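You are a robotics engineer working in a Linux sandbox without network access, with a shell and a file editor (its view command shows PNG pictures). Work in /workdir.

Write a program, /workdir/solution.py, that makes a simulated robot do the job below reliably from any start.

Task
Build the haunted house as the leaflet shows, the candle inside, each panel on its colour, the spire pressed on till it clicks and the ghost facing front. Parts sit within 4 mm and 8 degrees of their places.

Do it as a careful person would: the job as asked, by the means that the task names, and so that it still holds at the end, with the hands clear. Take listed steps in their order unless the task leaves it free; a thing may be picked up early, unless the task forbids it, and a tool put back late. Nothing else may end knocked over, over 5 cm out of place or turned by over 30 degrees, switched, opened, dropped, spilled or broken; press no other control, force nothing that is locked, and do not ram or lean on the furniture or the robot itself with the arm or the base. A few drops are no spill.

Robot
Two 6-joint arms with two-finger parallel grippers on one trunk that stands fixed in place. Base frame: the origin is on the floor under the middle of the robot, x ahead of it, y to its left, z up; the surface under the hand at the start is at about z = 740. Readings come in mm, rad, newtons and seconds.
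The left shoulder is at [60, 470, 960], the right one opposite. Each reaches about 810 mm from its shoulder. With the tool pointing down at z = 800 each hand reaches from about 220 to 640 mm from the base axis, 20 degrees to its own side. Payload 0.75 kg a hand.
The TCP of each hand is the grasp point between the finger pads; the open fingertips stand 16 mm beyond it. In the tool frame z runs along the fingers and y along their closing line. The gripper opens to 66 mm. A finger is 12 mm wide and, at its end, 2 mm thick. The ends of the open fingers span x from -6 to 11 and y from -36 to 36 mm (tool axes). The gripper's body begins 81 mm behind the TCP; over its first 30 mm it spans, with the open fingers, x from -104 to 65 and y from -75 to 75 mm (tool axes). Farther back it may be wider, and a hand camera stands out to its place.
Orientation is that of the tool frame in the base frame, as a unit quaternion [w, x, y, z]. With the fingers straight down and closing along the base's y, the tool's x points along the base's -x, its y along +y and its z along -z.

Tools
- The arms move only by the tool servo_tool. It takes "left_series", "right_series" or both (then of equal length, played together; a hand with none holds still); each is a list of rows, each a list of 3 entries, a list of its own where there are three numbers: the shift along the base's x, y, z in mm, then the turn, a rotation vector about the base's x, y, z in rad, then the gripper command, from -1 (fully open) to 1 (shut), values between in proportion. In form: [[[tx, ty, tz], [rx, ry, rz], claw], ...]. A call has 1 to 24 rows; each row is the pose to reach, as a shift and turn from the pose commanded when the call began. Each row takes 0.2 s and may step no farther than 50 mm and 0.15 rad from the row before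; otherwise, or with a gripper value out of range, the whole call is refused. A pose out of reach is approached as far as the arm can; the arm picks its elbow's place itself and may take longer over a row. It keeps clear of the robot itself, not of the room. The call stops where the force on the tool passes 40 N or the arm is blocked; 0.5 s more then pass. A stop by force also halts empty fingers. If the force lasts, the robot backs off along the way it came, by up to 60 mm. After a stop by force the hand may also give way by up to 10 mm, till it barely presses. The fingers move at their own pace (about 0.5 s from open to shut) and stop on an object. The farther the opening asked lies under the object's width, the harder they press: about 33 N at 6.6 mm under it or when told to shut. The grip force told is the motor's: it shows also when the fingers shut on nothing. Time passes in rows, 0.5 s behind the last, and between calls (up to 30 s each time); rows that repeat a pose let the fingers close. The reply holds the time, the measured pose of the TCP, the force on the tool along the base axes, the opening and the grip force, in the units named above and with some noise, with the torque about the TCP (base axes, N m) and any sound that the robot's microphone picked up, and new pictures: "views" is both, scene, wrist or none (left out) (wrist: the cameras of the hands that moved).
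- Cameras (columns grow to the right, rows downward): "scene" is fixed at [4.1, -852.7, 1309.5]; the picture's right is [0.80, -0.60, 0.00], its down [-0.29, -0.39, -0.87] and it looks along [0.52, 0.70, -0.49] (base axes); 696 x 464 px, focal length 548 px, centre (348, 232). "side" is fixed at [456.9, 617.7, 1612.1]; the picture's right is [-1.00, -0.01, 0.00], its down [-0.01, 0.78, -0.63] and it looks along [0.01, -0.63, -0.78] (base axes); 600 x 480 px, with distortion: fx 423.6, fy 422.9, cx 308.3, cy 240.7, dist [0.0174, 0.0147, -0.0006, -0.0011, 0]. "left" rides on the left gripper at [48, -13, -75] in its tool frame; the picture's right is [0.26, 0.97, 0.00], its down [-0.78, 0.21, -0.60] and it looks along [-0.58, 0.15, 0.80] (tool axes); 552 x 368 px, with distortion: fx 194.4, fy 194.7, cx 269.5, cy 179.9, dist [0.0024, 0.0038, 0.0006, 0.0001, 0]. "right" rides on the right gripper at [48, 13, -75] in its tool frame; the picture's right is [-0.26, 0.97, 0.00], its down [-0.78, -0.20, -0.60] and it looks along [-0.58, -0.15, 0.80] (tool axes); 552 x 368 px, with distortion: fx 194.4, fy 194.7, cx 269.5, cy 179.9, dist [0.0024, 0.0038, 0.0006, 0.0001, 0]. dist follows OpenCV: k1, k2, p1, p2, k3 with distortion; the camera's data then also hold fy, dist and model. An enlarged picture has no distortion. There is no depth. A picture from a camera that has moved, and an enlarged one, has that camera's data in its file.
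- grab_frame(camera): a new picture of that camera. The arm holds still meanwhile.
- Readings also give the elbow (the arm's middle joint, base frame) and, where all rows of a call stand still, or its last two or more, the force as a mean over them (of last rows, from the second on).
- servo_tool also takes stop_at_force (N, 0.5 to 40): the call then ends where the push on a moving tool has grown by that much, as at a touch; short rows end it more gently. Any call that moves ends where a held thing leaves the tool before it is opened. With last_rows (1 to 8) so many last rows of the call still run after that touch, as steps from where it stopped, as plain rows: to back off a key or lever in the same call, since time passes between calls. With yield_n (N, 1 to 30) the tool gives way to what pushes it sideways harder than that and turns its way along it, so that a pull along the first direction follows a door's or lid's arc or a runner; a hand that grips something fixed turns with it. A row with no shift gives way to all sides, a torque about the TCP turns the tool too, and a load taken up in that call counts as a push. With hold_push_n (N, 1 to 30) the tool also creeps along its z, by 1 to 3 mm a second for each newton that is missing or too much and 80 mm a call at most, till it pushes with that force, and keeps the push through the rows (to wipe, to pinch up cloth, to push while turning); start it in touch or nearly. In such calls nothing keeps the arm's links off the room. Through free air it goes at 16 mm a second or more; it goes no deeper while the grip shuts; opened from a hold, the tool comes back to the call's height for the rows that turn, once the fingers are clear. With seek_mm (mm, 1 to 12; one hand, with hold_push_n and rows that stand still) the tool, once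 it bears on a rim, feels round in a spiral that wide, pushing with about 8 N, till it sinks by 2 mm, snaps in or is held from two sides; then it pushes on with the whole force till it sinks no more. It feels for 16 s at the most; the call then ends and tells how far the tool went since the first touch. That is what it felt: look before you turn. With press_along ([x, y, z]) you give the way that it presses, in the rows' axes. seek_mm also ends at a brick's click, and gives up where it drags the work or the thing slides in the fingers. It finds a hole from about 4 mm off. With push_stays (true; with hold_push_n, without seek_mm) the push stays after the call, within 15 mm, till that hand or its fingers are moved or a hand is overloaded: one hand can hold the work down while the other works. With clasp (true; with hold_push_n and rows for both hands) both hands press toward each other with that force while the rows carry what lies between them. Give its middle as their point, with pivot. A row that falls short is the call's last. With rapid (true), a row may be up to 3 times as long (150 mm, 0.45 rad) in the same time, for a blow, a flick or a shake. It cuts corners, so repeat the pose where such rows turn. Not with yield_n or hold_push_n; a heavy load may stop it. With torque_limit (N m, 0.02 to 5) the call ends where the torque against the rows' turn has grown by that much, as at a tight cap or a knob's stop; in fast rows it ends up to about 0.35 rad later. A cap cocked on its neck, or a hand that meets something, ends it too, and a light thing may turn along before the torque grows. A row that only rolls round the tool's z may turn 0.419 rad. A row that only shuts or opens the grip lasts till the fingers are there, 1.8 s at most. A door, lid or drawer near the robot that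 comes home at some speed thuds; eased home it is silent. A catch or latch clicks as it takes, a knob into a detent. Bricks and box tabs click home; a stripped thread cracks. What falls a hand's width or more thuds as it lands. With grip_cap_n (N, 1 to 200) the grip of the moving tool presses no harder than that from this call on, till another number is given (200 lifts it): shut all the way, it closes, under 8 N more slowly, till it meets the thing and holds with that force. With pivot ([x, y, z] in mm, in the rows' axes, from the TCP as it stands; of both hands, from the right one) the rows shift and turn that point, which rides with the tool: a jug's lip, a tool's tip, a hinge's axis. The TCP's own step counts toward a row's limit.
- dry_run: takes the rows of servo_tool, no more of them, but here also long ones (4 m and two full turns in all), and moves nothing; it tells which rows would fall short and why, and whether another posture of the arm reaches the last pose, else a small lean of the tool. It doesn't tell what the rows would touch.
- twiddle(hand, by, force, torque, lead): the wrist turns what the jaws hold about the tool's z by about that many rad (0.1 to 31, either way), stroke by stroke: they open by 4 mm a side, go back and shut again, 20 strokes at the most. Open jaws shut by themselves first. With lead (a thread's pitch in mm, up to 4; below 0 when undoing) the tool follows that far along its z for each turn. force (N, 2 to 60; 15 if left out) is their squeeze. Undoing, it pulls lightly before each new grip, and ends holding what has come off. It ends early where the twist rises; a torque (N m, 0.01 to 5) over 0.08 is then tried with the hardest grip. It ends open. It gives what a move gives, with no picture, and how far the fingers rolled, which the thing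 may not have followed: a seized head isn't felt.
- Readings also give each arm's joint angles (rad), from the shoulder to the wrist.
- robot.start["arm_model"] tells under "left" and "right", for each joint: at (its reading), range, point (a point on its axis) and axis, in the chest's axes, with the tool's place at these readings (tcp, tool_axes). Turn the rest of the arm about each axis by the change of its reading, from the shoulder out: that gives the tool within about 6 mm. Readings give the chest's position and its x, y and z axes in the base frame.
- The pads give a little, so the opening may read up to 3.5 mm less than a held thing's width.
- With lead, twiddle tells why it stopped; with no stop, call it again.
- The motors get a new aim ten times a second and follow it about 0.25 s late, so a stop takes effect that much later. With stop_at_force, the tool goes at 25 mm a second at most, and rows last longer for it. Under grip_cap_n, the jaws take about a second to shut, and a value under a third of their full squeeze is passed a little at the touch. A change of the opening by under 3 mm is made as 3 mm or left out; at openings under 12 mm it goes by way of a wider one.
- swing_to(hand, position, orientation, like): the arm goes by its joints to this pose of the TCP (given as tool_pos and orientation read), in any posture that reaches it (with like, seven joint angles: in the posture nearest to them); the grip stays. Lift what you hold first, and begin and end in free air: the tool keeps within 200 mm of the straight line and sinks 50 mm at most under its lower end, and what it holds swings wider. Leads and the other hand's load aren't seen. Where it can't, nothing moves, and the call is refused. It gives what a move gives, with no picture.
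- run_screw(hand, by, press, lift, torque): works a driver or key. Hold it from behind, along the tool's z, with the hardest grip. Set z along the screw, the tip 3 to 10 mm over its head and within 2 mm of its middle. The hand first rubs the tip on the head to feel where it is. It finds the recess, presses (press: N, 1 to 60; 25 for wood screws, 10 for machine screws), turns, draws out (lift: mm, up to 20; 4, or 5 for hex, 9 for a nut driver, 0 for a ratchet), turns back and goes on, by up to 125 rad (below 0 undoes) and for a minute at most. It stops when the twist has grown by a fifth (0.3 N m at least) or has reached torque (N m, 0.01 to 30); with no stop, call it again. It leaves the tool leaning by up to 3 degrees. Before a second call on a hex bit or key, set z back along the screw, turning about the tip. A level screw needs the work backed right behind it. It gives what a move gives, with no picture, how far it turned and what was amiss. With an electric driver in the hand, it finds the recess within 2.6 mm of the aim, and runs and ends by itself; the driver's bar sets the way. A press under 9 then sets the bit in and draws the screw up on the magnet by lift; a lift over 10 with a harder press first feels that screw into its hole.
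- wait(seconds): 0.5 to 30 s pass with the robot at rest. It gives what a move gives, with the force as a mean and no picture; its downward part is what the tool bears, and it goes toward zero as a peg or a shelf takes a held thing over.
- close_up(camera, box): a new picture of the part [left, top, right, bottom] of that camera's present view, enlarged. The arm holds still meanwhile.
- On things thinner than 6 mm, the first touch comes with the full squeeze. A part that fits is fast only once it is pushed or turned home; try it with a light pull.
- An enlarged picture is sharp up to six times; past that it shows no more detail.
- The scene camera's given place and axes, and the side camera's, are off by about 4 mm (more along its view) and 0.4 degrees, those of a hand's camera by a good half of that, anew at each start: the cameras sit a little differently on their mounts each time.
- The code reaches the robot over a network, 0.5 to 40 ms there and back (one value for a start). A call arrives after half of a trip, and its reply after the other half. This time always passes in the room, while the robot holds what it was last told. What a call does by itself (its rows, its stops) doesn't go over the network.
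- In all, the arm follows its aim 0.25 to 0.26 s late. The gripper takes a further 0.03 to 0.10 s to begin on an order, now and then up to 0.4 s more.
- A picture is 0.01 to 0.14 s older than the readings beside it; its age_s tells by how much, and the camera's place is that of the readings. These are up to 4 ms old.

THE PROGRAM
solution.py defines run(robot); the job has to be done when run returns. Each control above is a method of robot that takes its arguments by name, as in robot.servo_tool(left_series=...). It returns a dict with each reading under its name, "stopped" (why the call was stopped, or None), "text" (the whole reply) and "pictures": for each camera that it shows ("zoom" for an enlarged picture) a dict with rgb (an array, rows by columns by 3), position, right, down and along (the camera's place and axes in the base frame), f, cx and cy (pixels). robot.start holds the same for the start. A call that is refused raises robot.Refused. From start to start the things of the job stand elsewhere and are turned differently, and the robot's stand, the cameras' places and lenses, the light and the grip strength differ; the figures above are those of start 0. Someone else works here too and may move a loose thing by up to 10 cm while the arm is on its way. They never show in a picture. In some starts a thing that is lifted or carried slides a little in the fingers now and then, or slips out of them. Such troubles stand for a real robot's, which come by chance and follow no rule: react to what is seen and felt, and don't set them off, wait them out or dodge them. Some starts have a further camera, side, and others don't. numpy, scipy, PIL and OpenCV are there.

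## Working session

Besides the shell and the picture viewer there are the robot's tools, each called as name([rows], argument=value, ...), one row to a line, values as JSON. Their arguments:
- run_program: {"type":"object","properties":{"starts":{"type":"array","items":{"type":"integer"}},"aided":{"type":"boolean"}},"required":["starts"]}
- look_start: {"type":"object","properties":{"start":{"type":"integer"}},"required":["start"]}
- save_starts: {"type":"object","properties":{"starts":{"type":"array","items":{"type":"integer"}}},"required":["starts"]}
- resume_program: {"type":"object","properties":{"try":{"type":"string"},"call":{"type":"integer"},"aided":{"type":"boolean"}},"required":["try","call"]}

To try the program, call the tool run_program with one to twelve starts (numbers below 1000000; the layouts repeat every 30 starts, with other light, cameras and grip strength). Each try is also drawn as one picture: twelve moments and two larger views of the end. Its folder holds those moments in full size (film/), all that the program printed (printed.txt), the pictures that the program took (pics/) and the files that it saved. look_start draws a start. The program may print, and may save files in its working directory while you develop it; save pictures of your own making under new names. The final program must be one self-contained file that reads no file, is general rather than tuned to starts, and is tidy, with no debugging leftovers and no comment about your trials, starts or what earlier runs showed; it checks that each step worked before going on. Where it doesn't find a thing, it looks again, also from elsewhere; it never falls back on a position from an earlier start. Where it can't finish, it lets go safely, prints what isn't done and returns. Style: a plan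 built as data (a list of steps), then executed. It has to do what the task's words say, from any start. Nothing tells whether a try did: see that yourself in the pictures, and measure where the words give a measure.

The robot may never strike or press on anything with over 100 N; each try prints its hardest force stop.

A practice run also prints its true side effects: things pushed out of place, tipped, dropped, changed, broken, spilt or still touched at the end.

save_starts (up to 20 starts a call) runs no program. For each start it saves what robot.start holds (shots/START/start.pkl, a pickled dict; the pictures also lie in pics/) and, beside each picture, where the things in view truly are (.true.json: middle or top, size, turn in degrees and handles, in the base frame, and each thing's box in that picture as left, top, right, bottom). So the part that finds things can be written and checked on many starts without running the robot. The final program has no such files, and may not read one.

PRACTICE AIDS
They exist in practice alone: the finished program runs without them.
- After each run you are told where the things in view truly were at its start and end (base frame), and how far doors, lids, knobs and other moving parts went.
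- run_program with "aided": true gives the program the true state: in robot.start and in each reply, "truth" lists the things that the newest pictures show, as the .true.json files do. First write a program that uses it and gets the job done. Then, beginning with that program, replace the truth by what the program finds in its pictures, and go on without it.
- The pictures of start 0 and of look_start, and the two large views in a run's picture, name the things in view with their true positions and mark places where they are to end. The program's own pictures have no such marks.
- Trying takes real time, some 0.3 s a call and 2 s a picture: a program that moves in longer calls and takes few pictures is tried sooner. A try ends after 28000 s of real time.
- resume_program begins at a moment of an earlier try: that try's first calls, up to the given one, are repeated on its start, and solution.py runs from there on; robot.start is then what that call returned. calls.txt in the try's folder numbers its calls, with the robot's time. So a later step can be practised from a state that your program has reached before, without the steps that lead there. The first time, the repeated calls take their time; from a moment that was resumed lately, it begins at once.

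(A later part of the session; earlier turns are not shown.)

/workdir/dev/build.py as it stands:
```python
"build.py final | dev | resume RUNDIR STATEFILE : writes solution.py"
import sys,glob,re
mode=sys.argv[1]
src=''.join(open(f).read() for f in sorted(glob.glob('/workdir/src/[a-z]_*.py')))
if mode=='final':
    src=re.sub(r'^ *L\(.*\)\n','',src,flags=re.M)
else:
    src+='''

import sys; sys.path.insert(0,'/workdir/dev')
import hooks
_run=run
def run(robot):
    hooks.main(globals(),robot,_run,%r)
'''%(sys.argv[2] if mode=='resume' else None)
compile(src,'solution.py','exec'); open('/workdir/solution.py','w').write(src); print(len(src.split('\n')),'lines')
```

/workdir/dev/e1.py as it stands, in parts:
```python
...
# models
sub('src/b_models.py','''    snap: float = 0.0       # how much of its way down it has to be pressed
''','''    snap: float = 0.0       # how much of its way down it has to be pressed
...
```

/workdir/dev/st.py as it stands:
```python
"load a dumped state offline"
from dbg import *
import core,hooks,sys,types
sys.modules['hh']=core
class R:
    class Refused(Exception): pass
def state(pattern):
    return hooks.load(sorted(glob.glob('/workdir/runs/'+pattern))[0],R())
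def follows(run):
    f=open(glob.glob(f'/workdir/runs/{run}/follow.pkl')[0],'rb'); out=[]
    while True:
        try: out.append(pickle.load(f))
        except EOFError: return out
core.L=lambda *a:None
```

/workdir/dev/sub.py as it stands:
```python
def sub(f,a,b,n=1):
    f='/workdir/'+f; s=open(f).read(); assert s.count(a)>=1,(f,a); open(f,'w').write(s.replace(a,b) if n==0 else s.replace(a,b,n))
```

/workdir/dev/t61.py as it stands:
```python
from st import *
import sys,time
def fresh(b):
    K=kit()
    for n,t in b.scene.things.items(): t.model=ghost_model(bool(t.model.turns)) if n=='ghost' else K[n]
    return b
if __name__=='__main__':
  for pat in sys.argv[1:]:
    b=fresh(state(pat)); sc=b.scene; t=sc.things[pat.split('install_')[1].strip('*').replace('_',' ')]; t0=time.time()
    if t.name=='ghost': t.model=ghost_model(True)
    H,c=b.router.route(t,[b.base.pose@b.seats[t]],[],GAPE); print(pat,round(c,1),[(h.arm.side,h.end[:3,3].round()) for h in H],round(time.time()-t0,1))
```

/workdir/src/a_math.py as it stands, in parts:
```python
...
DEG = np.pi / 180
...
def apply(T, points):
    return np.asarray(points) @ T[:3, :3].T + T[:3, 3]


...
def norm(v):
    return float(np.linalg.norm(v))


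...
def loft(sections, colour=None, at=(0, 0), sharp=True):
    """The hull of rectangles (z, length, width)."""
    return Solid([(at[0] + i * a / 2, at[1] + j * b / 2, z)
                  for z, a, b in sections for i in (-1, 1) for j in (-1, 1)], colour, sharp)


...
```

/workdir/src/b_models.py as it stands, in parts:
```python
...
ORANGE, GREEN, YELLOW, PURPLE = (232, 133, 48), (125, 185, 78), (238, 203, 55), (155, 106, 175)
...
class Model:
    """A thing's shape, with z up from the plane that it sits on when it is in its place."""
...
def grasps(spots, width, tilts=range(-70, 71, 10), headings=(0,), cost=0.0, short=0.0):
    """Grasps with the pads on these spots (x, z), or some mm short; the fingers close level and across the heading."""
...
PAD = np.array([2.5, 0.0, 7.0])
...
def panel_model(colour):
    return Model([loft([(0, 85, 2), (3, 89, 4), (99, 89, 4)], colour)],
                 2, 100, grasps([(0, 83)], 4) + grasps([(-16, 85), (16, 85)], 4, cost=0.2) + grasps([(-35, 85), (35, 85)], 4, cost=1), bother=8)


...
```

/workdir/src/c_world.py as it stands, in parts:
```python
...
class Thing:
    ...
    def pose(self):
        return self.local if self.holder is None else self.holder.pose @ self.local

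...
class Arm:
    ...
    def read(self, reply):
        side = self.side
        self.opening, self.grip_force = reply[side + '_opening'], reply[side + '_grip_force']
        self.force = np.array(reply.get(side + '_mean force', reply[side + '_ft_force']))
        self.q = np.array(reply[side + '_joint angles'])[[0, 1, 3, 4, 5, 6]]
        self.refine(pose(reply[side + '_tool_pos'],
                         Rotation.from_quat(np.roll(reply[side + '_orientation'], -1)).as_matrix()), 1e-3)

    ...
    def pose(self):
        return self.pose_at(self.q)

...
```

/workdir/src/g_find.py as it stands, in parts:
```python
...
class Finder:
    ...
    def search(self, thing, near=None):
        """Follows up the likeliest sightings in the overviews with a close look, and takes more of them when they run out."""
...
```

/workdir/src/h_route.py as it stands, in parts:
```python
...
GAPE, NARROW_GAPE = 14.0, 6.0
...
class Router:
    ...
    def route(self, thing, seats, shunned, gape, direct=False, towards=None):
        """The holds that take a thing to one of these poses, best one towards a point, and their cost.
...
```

```bash
cd /workdir; awk '/===== install orange/{f=1} f' runs/033_start161/log.txt | cut -c1-190 | head -22; echo; awk '/===== install orange/{f=1} f' runs/032_start156/log.txt | cut -c1-190 | head -24; grep -h 'left the tool' runs/0{23,24,25,26,27,28,32,33}_*/log.txt | cut -c1-200; grep -l 'left the tool' runs/0{23,24,25,26,27,28,32,33}_*/log.txt
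```

```text
 816 ===== install orange panel 382 cpu 76
 817 route orange panel 5.5 14.0 [('left', array([371., -11., 772.]), array([-16.,   0.,  85.]))]
 824   p124 l panel rack sh 0.99 n 177 su 1 [ 0.3  0.9  0.2  0.1  0.  -0.1]
 824   p124 l orange panel sh 1.00 n 47 su 1 [-0.3 -0.1 -0.   0.4 -2.3  0.1]
 826   p125 l panel rack sh 0.97 n 102 su 0 [ 0.2  0.3  0.1  0.  -0.  -0. ]
 826   p125 l orange panel sh 0.96 n 67 su 0 [ 0.4 -0.1  0.1 -0.  -0.3  0. ]
 828   p126 l panel rack sh 0.98 n 87 su 0 [-0.1 -0.   0.   0.   0.   0. ]
 829   p126 l orange panel sh 0.94 n 63 su 0 [ 0.2 -0.1  0.  -0.  -0.1  0. ]
 831 reach miss [1.  0.7 1. ] [ 0.1 -0.  -0.1]
 833 grip 3.0 [ 1.   0.   1.  -0.   0.1  0. ]
 836 lifted [-0.4  0.3 30.3] [-0.8  0.2 -2.8]
 836   p127 l orange panel sh 0.38 n 12 su 3 [ 0.8 -0.7 -0.4 -0.5 -1.2  0.6]
 836   p127 l orange panel sh 0.87 n 22 su 3 [ 0.2 -6.  -4.  -1.4 -0.6  0.1]
 844   STOP left stopped in row 8 (left hand): the held thing left the tool; the commanded pose is now the measured one opening 0.0 [551.6 379.9 864.5]
 844 TROUBLE the orange panel slipped out
 859   p129 l orange panel sh 0.07 n 7 su 0 [ 0.7  1.2  0.  -0.   0.1 -0.3]
 859   p129 l orange panel sh 0.07 n 9 su 1 [-5.5 -1.2 -0.1  0.1 -0.2 -3.3]
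 859   p129 l orange panel sh 0.20 n 22 su 9 [-13.6   2.8   0.   -0.   -0.5 -14.8]
 859   p129 l orange panel sh 0.28 n 36 su 17 [ -1.7 -10.5  -0.2  -0.   -0.6  26.4]
 875   p132 l orange panel sh 0.02 n 1 su 0 [ 0.8  0.8  0.  -0.   0.   0.8]
 875   p132 l orange panel sh 0.02 n 4 su 1 [ 5.3  0.5  0.1  0.2  0.2 -2.2]
 875   p132 l orange panel sh 0.04 n 8 su 1 [ 1.5  3.7  0.1 -0.1  0.  -2.8]

 758 ===== install orange panel 408 cpu 67
 758 route orange panel 0.4 14.0 [('left', array([371., -59., 772.]), array([16.,  0., 85.]))]
 761   p133 l panel rack sh 1.00 n 308 su 1 [-0.5 -0.6  0.3  0.1  0.  -0. ]
 761   p133 l orange panel sh 1.00 n 74 su 2 [ 0.1 -0.   0.   0.2 -2.7 -0.1]
 763   p134 l panel rack sh 1.00 n 243 su 0 [ 0.4 -0.2 -0.1  0.1 -0.   0.1]
 763   p134 l orange panel sh 0.89 n 87 su 0 [ 0.1 -0.  -0.   0.  -0.1  0.1]
 765   p135 l panel rack sh 1.00 n 228 su 5 [-0.5  0.1 -1.2  0.   0.2  0.1]
 765   p135 l orange panel sh 0.89 n 84 su 0 [ 0.2  0.2 -0.  -0.  -0.1  0. ]
 766 reach miss [-0.2  1.   0.4] [-0.  -0.2 -0. ]
 768 grip 3.0 [-0.2  0.   0.4 -0.  -0.   0. ]
 771 lifted [-0.8  0.2 30.8] [ 0.4  0.4 -1.7]
 771   p136 l orange panel sh 0.55 n 62 su 2 [-0.9  2.7  1.3  1.9  0.6  1.1]
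 771   p136 l orange panel sh 0.52 n 61 su 1 [-1.1  3.7  2.2  2.1  0.6  1.3]
 777   p137 r orange panel sh 0.94 n 110 su 7 [ 1.  -3.6 -5.4 -2.2 -0.8 -0.9]
 788   STOP left stopped in row 8 (left hand): the held thing left the tool; the commanded pose is now the measured one opening 0.0 [565.4 282.  868.1]
 788 TROUBLE the orange panel slipped out
 798   p139 l orange panel sh 0.18 n 26 su 8 [17.2  0.4  0.2  0.5  0.2  2.1]
 798   p139 l orange panel sh 0.30 n 67 su 2 [ 5.9 -0.  -0.   0.3 -1.1 -2.6]
 798   p139 l orange panel sh 0.13 n 23 su 4 [  2.2  -3.1   0.    0.    0.3 -12.7]
 798   p139 l orange panel sh 0.10 n 22 su 2 [ 2.9 -0.   0.   0.1 -0.3  8.1]
 803   p140 l orange panel sh 0.08 n 28 su 22 [ 15.  -20.6   0.4   0.6   0.7  13.5]
 803   p140 l orange panel sh 0.09 n 13 su 7 [  7.    8.1   0.3  -0.5   0.6 -12.7]
 803   p140 l orange panel sh 0.28 n 16 su 6 [10.  10.9  0.5 -1.   0.3 -0.3]
 803   p140 l orange panel sh 0.09 n 7 su 0 [ 1.5 -2.   0.  -0.1 -0.1  3.5]
1378   STOP left stopped in row 9 (left hand): the held thing left the tool; the commanded pose is now the measured one opening 0.0 [ 332.6 -125.   771.8]
1052   STOP right stopped in row 7 (right hand): the held thing left the tool; the commanded pose is now the measured one opening 0.0 [ 378.6 -444.   837.9]
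1949   STOP left stopped in row 6 (left hand): the held thing left the tool; the commanded pose is now the measured one opening 0.0 [411.4 153.4 817.5]
 788   STOP left stopped in row 8 (left hand): the held thing left the tool; the commanded pose is now the measured one opening 0.0 [565.4 282.  868.1]
 844   STOP left stopped in row 8 (left hand): the held thing left the tool; the commanded pose is now the measured one opening 0.0 [551.6 379.9 864.5]
runs/027_start134/log.txt
runs/032_start151/log.txt
runs/032_start154/log.txt
runs/032_start156/log.txt
runs/033_start161/log.txt
```

View /workdir/runs/033_start161/film.png

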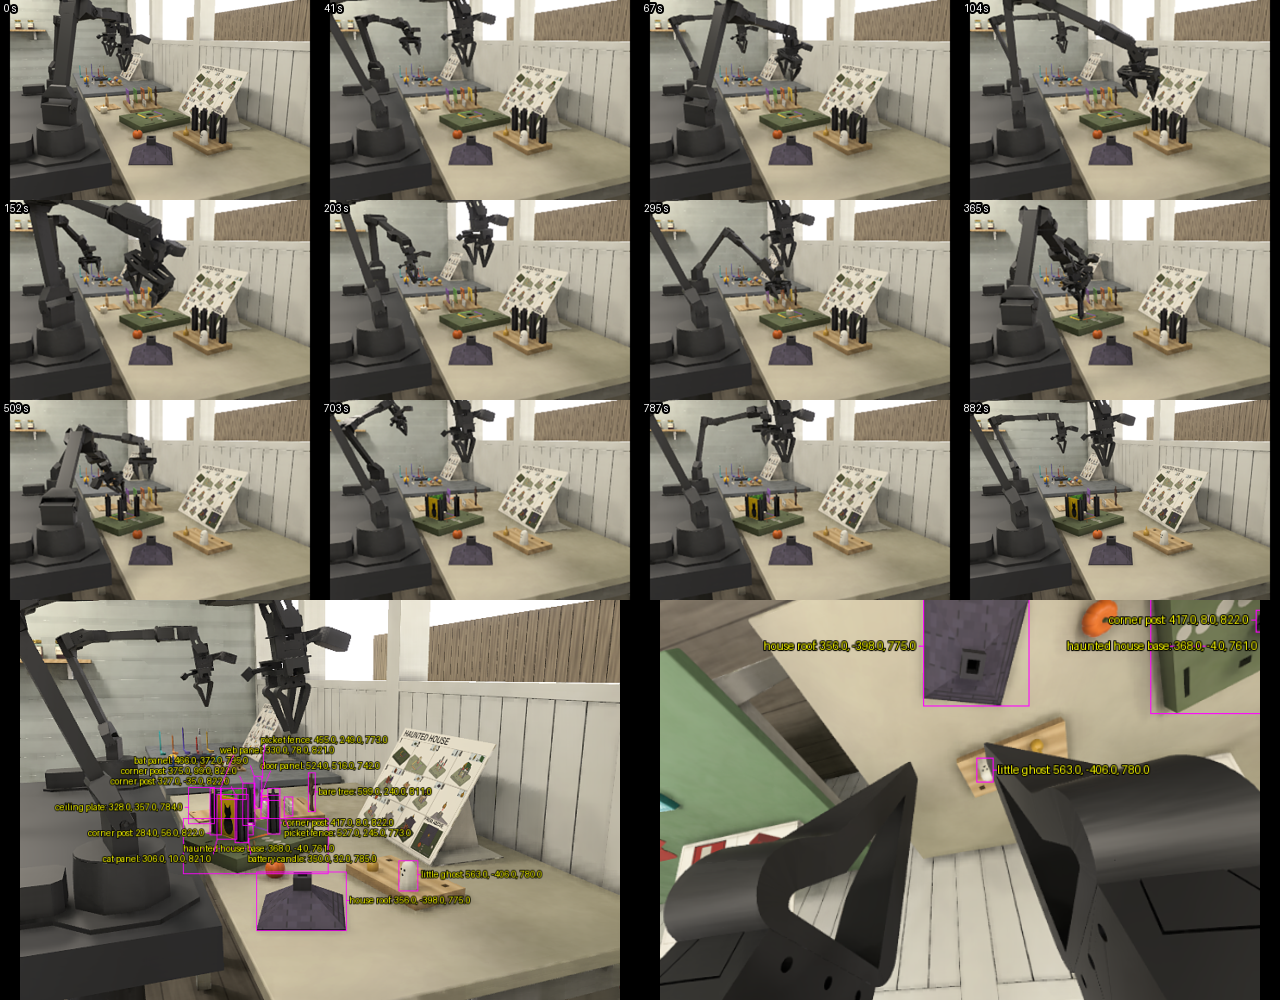

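```bash
cd /workdir/dev && cat > t93.py <<'EOF'
import glob,re,sys,numpy as np
tot=0
for f in sorted(glob.glob('/workdir/runs/0[23][235678]_*/log.txt')):
    if int(f.split('/')[-2][:3])<25: continue
    L=open(f).read().split('\n'); out=[]; held=None; seen=[]
    for l in L:
        m=re.search(r' route (.*?) [\d.inf]+ [\d.]+ ',l)
        if m: name=m[1]
        if ' lifted ' in l: held=name; t0=int(l.split()[0]); tot+=1; last={}
        if 'PLACED' in l or 'is down' in l or '  at ' in l: held=None
        m=re.search(r'^ *(\d+) +p(\d+) (\w) (.*?) sh ([\d.]+) n (\d+) su \d+ \[(.*)\]',l)
        if m and held and m[4]==held and float(m[5])>.8:
            x=np.array(m[7].split(),float)
            if (np.linalg.norm(x[:3])>4.5 or np.linalg.norm(x[3:])>5) and m[2] not in seen: seen.append(m[2]); out.append('%s+%ds %s z%.0f d%.0f a%.0f'%(held,int(m[1])-t0,m[3],x[2],np.linalg.norm(x[:3]),np.linalg.norm(x[3:])))
        if 'left the tool' in l: out.append('OUT '+str(held)+'+%ds'%(int(l.split()[0])-t0))
    if out: print(f.split('/')[-2],' | '.join(out))
print(tot)
EOF
python t93.py
```

```text
Traceback (most recent call last):
  File "/workdir/dev/t93.py", line 9, in <module>
    if ' lifted ' in l: held=name; t0=int(l.split()[0]); tot+=1; last={}
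                             ^^^^
NameError: name 'name' is not defined
```

```bash
cd /workdir/dev && sed -i "s/r' route (.\*?) \[\\\\d.inf\]+ \[\\\\d.\]+ '/r' route (.*?) (\\\\d+\\\\.\\\\d|inf) '/" t93.py && grep -n "route" t93.py && python t93.py
```

```text
7:        m=re.search(r' route (.*?) (\d+\.\d|inf) ',l)
025_start100 orange panel+1s l z0 d5 a3 | orange panel+16s r z-0 d6 a4 | purple panel+1s l z6 d6 a3 | pumpkin+32s r z-2 d5 a5
025_start104 purple panel+1s l z4 d5 a2
025_start105 post 3+10s l z-4 d5 a1
025_start91 green panel+17s r z1 d5 a2
025_start96 orange panel+16s r z-2 d7 a5 | purple panel+23s r z6 d7 a1
025_start97 purple panel+1s l z5 d5 a2 | pumpkin+19s l z0 d1 a5
025_start98 orange panel+8s r z5 d6 a1
025_start99 purple panel+0s l z6 d7 a2
026_start106 candle+28s r z-3 d7 a4 | yellow panel+21s r z-5 d5 a0 | purple panel+29s r z-17 d25 a11 | purple panel+12s r z5 d5 a1
026_start108 pumpkin+30s r z0 d2 a6
026_start109 pumpkin+11s l z2 d6 a1
026_start113 fence 2+17s r z2 d5 a3 | fence 2+62s r z5 d5 a2
026_start115 green panel+8s r z4 d5 a1
026_start117 post 3+0s r z4 d22 a13 | post 3+18s l z0 d21 a12
026_start124 candle+18s r z-5 d5 a0 | post 2+13s l z-5 d6 a2 | post 2+36s l z-2 d6 a3
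027_start126 purple panel+15s r z5 d5 a1 | roof+15s l z-4 d5 a1
027_start127 roof+16s l z-3 d5 a4
027_start128 orange panel+17s r z-3 d8 a6 | fence 2+20s r z3 d5 a6
027_start129 green panel+22s r z-1 d5 a4 | purple panel+1s l z5 d6 a2
027_start131 fence 1+33s r z3 d6 a18 | fence 1+113s r z3 d6 a19
027_start133 fence 1+11s r z3 d5 a3
027_start134 OUT None+45s
027_start148 purple panel+8s r z4 d5 a1 | roof+15s l z0 d6 a4
028_start137 post 3+0s r z-7 d7 a1 | ceiling+8s r z-25 d25 a0
028_start138 pumpkin+26s r z0 d2 a6
028_start141 ghost+14s l z-5 d5 a4
028_start142 orange panel+16s r z-5 d6 a1
028_start143 fence 2+15s r z4 d6 a2
028_start146 fence 2+35s r z-2 d4 a7
032_start151 post 1+14s l z-8 d8 a2 | green panel+14s r z-2 d9 a6 | ceiling+20s r z-10 d10 a0 | OUT roof+13s
032_start154 OUT None+216s
032_start155 roof+1s r z1 d5 a1
032_start156 green panel+11s r z-2 d5 a3 | orange panel+6s r z-5 d7 a3 | OUT orange panel+17s
032_start157 purple panel+0s l z6 d7 a2
033_start151 green panel+0s l z-1 d8 a3 | orange panel+1s l z-4 d6 a0 | orange panel+16s r z-4 d6 a2 | ceiling+39s r z-5 d5 a1 | tree+72s l z-4 d5 a0
033_start161 orange panel+0s l z-4 d7 a2 | OUT orange panel+8s
033_start162 green panel+17s r z-3 d7 a4 | pumpkin+19s l z-6 d6 a0
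033_start164 green panel+27s r z-3 d5 a4 | pumpkin+0s r z0 d5 a1 | tree+15s r z-2 d5 a4
033_start170 purple panel+11s r z-2 d6 a4
1262
```

```bash
cd /workdir/dev && cat > t94.py <<'EOF'
from t61 import *
import os,core
def pm(colour):
    return Model([loft([(0, 85, 2), (3, 89, 4), (99, 89, 4)], colour)],2,100,
       grasps([(0,83)],4)+grasps([(-16,85),(16,85)],4,cost=.2)+grasps([(-35,85),(35,85)],4,cost=1)
       +grasps([(0,73),(-18,73),(18,73)],4,cost=-1)+grasps([(0,63),(-18,63),(18,63)],4,range(-40,41,10),cost=-1.6),bother=8)
M=pm(ORANGE)
for run in sorted(glob.glob('/workdir/runs/033*')):
    run=os.path.basename(run); out=[]
    for c in('yellow','green','orange','purple'):
        try: b=fresh(state(f'{run}/state/*install_{c}*'))
        except IndexError: continue
        t=b.scene.things[c+' panel']; s=''
        for m in (t.model,M):
            t.model=m; H,cost=b.router.route(t,[b.base.pose@b.seats[t]],[],GAPE); g=H[0].grasp
            s+=' %4.1f(%3.0f,%2.0f,%3.0f)'%(cost,*apply(g.pose,PAD)[[0,2]],np.arcsin(g.pose[0,2])/DEG)
        out.append(s)
    print(run[-3:],' |'.join(out),flush=True)
EOF
time python t94.py
```

```text
151   9.7(-35,85, 70)  8.0(-18,73, 70) |  0.4( 16,85, 30) -0.2(-18,63,-20) |  3.0(-16,85,-40)  3.0(-16,85,-40) |  0.7( 16,85, 30) -0.1(-18,73,-30)
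154   0.7(  0,83, 10) -0.7(  0,63,  0) |  0.1(  0,83,  0) -1.5(  0,63,  0) |  0.1(  0,83, 10) -1.2(  0,63,  0) |  0.1(  0,83,  0) -1.5(  0,63,  0)
161   0.1(  0,83, 10) -1.5(  0,63,  0) |  0.2(  0,83,  0) -1.4(  0,63,  0) |  5.5(-16,85,-40)  2.8(-18,63,-30)
162   0.2(  0,83, 10) -1.4(  0,63,  0) |  0.4( 16,85, 30) -0.5(-18,63,-20) |  0.1(  0,83, 10) -1.3(  0,63,  0) |  2.0(-16,85,-40)  1.0(-18,63,-30)
163   0.1(  0,83,  0) -1.5(  0,63,  0) |  0.5( 16,85, 30) -1.0(-18,63,-20) |  0.1(  0,83,  0) -1.5(  0,63,  0) |  0.7( 16,85, 30) -0.3(-18,63,-20)
164   0.2(  0,83, 10) -0.9(-18,63,-20) |  0.5( 16,85, 30) -1.0(-18,63,-20) |  0.1(  0,83,  0) -1.5(  0,63,  0) |  0.1(  0,83,  0) -1.5(  0,63,  0)
165   0.6( 16,85, 30) -0.4(-18,63,-20) |  0.1(  0,83,  0) -1.5(  0,63,  0) |  0.4( 16,85, 30) -1.0(-18,63,-20) |  0.1(  0,83,  0) -1.5(  0,63,  0)
166   0.1(  0,83, 10) -1.5(  0,63,  0) |  0.6( 16,85, 30) -0.2(-18,63,-20) |  0.1(  0,83,  0) -1.5(  0,63,  0) |  0.5( 16,85, 30) -0.8(-18,63,-20)
167   1.6( 16,85, 40)  1.3(-18,63,-30) |  9.7( 35,85,-70)  8.1(-18,73, 70) |  4.1(-16,85,-40)  3.0(-18,63,-30) |  0.6( 16,85, 30)  0.6( 16,85, 30)
168   1.4( 16,85, 30) -0.1(  0,63,  0) |  1.4( 16,85, 30)  0.2(-18,73,-30) |  0.1(  0,83, 10) -1.5(  0,63,  0) |  0.6( 16,85, 30) -0.3(-18,73,-30)
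169   0.4( 16,85, 30) -0.8(-18,63,-20) |  0.1(  0,83, 10) -1.5(  0,63,  0) |  3.5(-16,85,-40)  3.5(-16,85,-40) |  0.4( 16,85, 30) -0.4(-18,63,-20)
170   9.7(-35,85, 70)  8.0(-18,73, 70) |  9.8( 35,85,-70)  8.1(-18,73, 70) |  0.9( 16,85, 30) -0.1(-18,73,-30) |  0.6( 16,85, 30) -0.2(-18,73,-30)
real	1m7.768s
user	1m7.689s
sys	0m0.111s
```

```bash
cd /workdir && python - <<'EOF'
import sys
sys.path.insert(0,'dev')
from sub import sub
sub('src/b_models.py','''                 2, 100, grasps([(0, 83)], 4) + grasps([(-16, 85), (16, 85)], 4, cost=0.2) + grasps([(-35, 85), (35, 85)], 4, cost=1), bother=8)''',
'''                 2, 100, grasps([(-18, 63), (0, 63), (18, 63)], 4, range(-40, 41, 10)) + grasps([(-18, 73), (18, 73)], 4, cost=0.4)
                 + grasps([(-16, 85), (16, 85)], 4, cost=1) + grasps([(-35, 85), (35, 85)], 4, cost=1.8), bother=8)''')
EOF
python dev/build.py dev
```

```text
2631 lines
```

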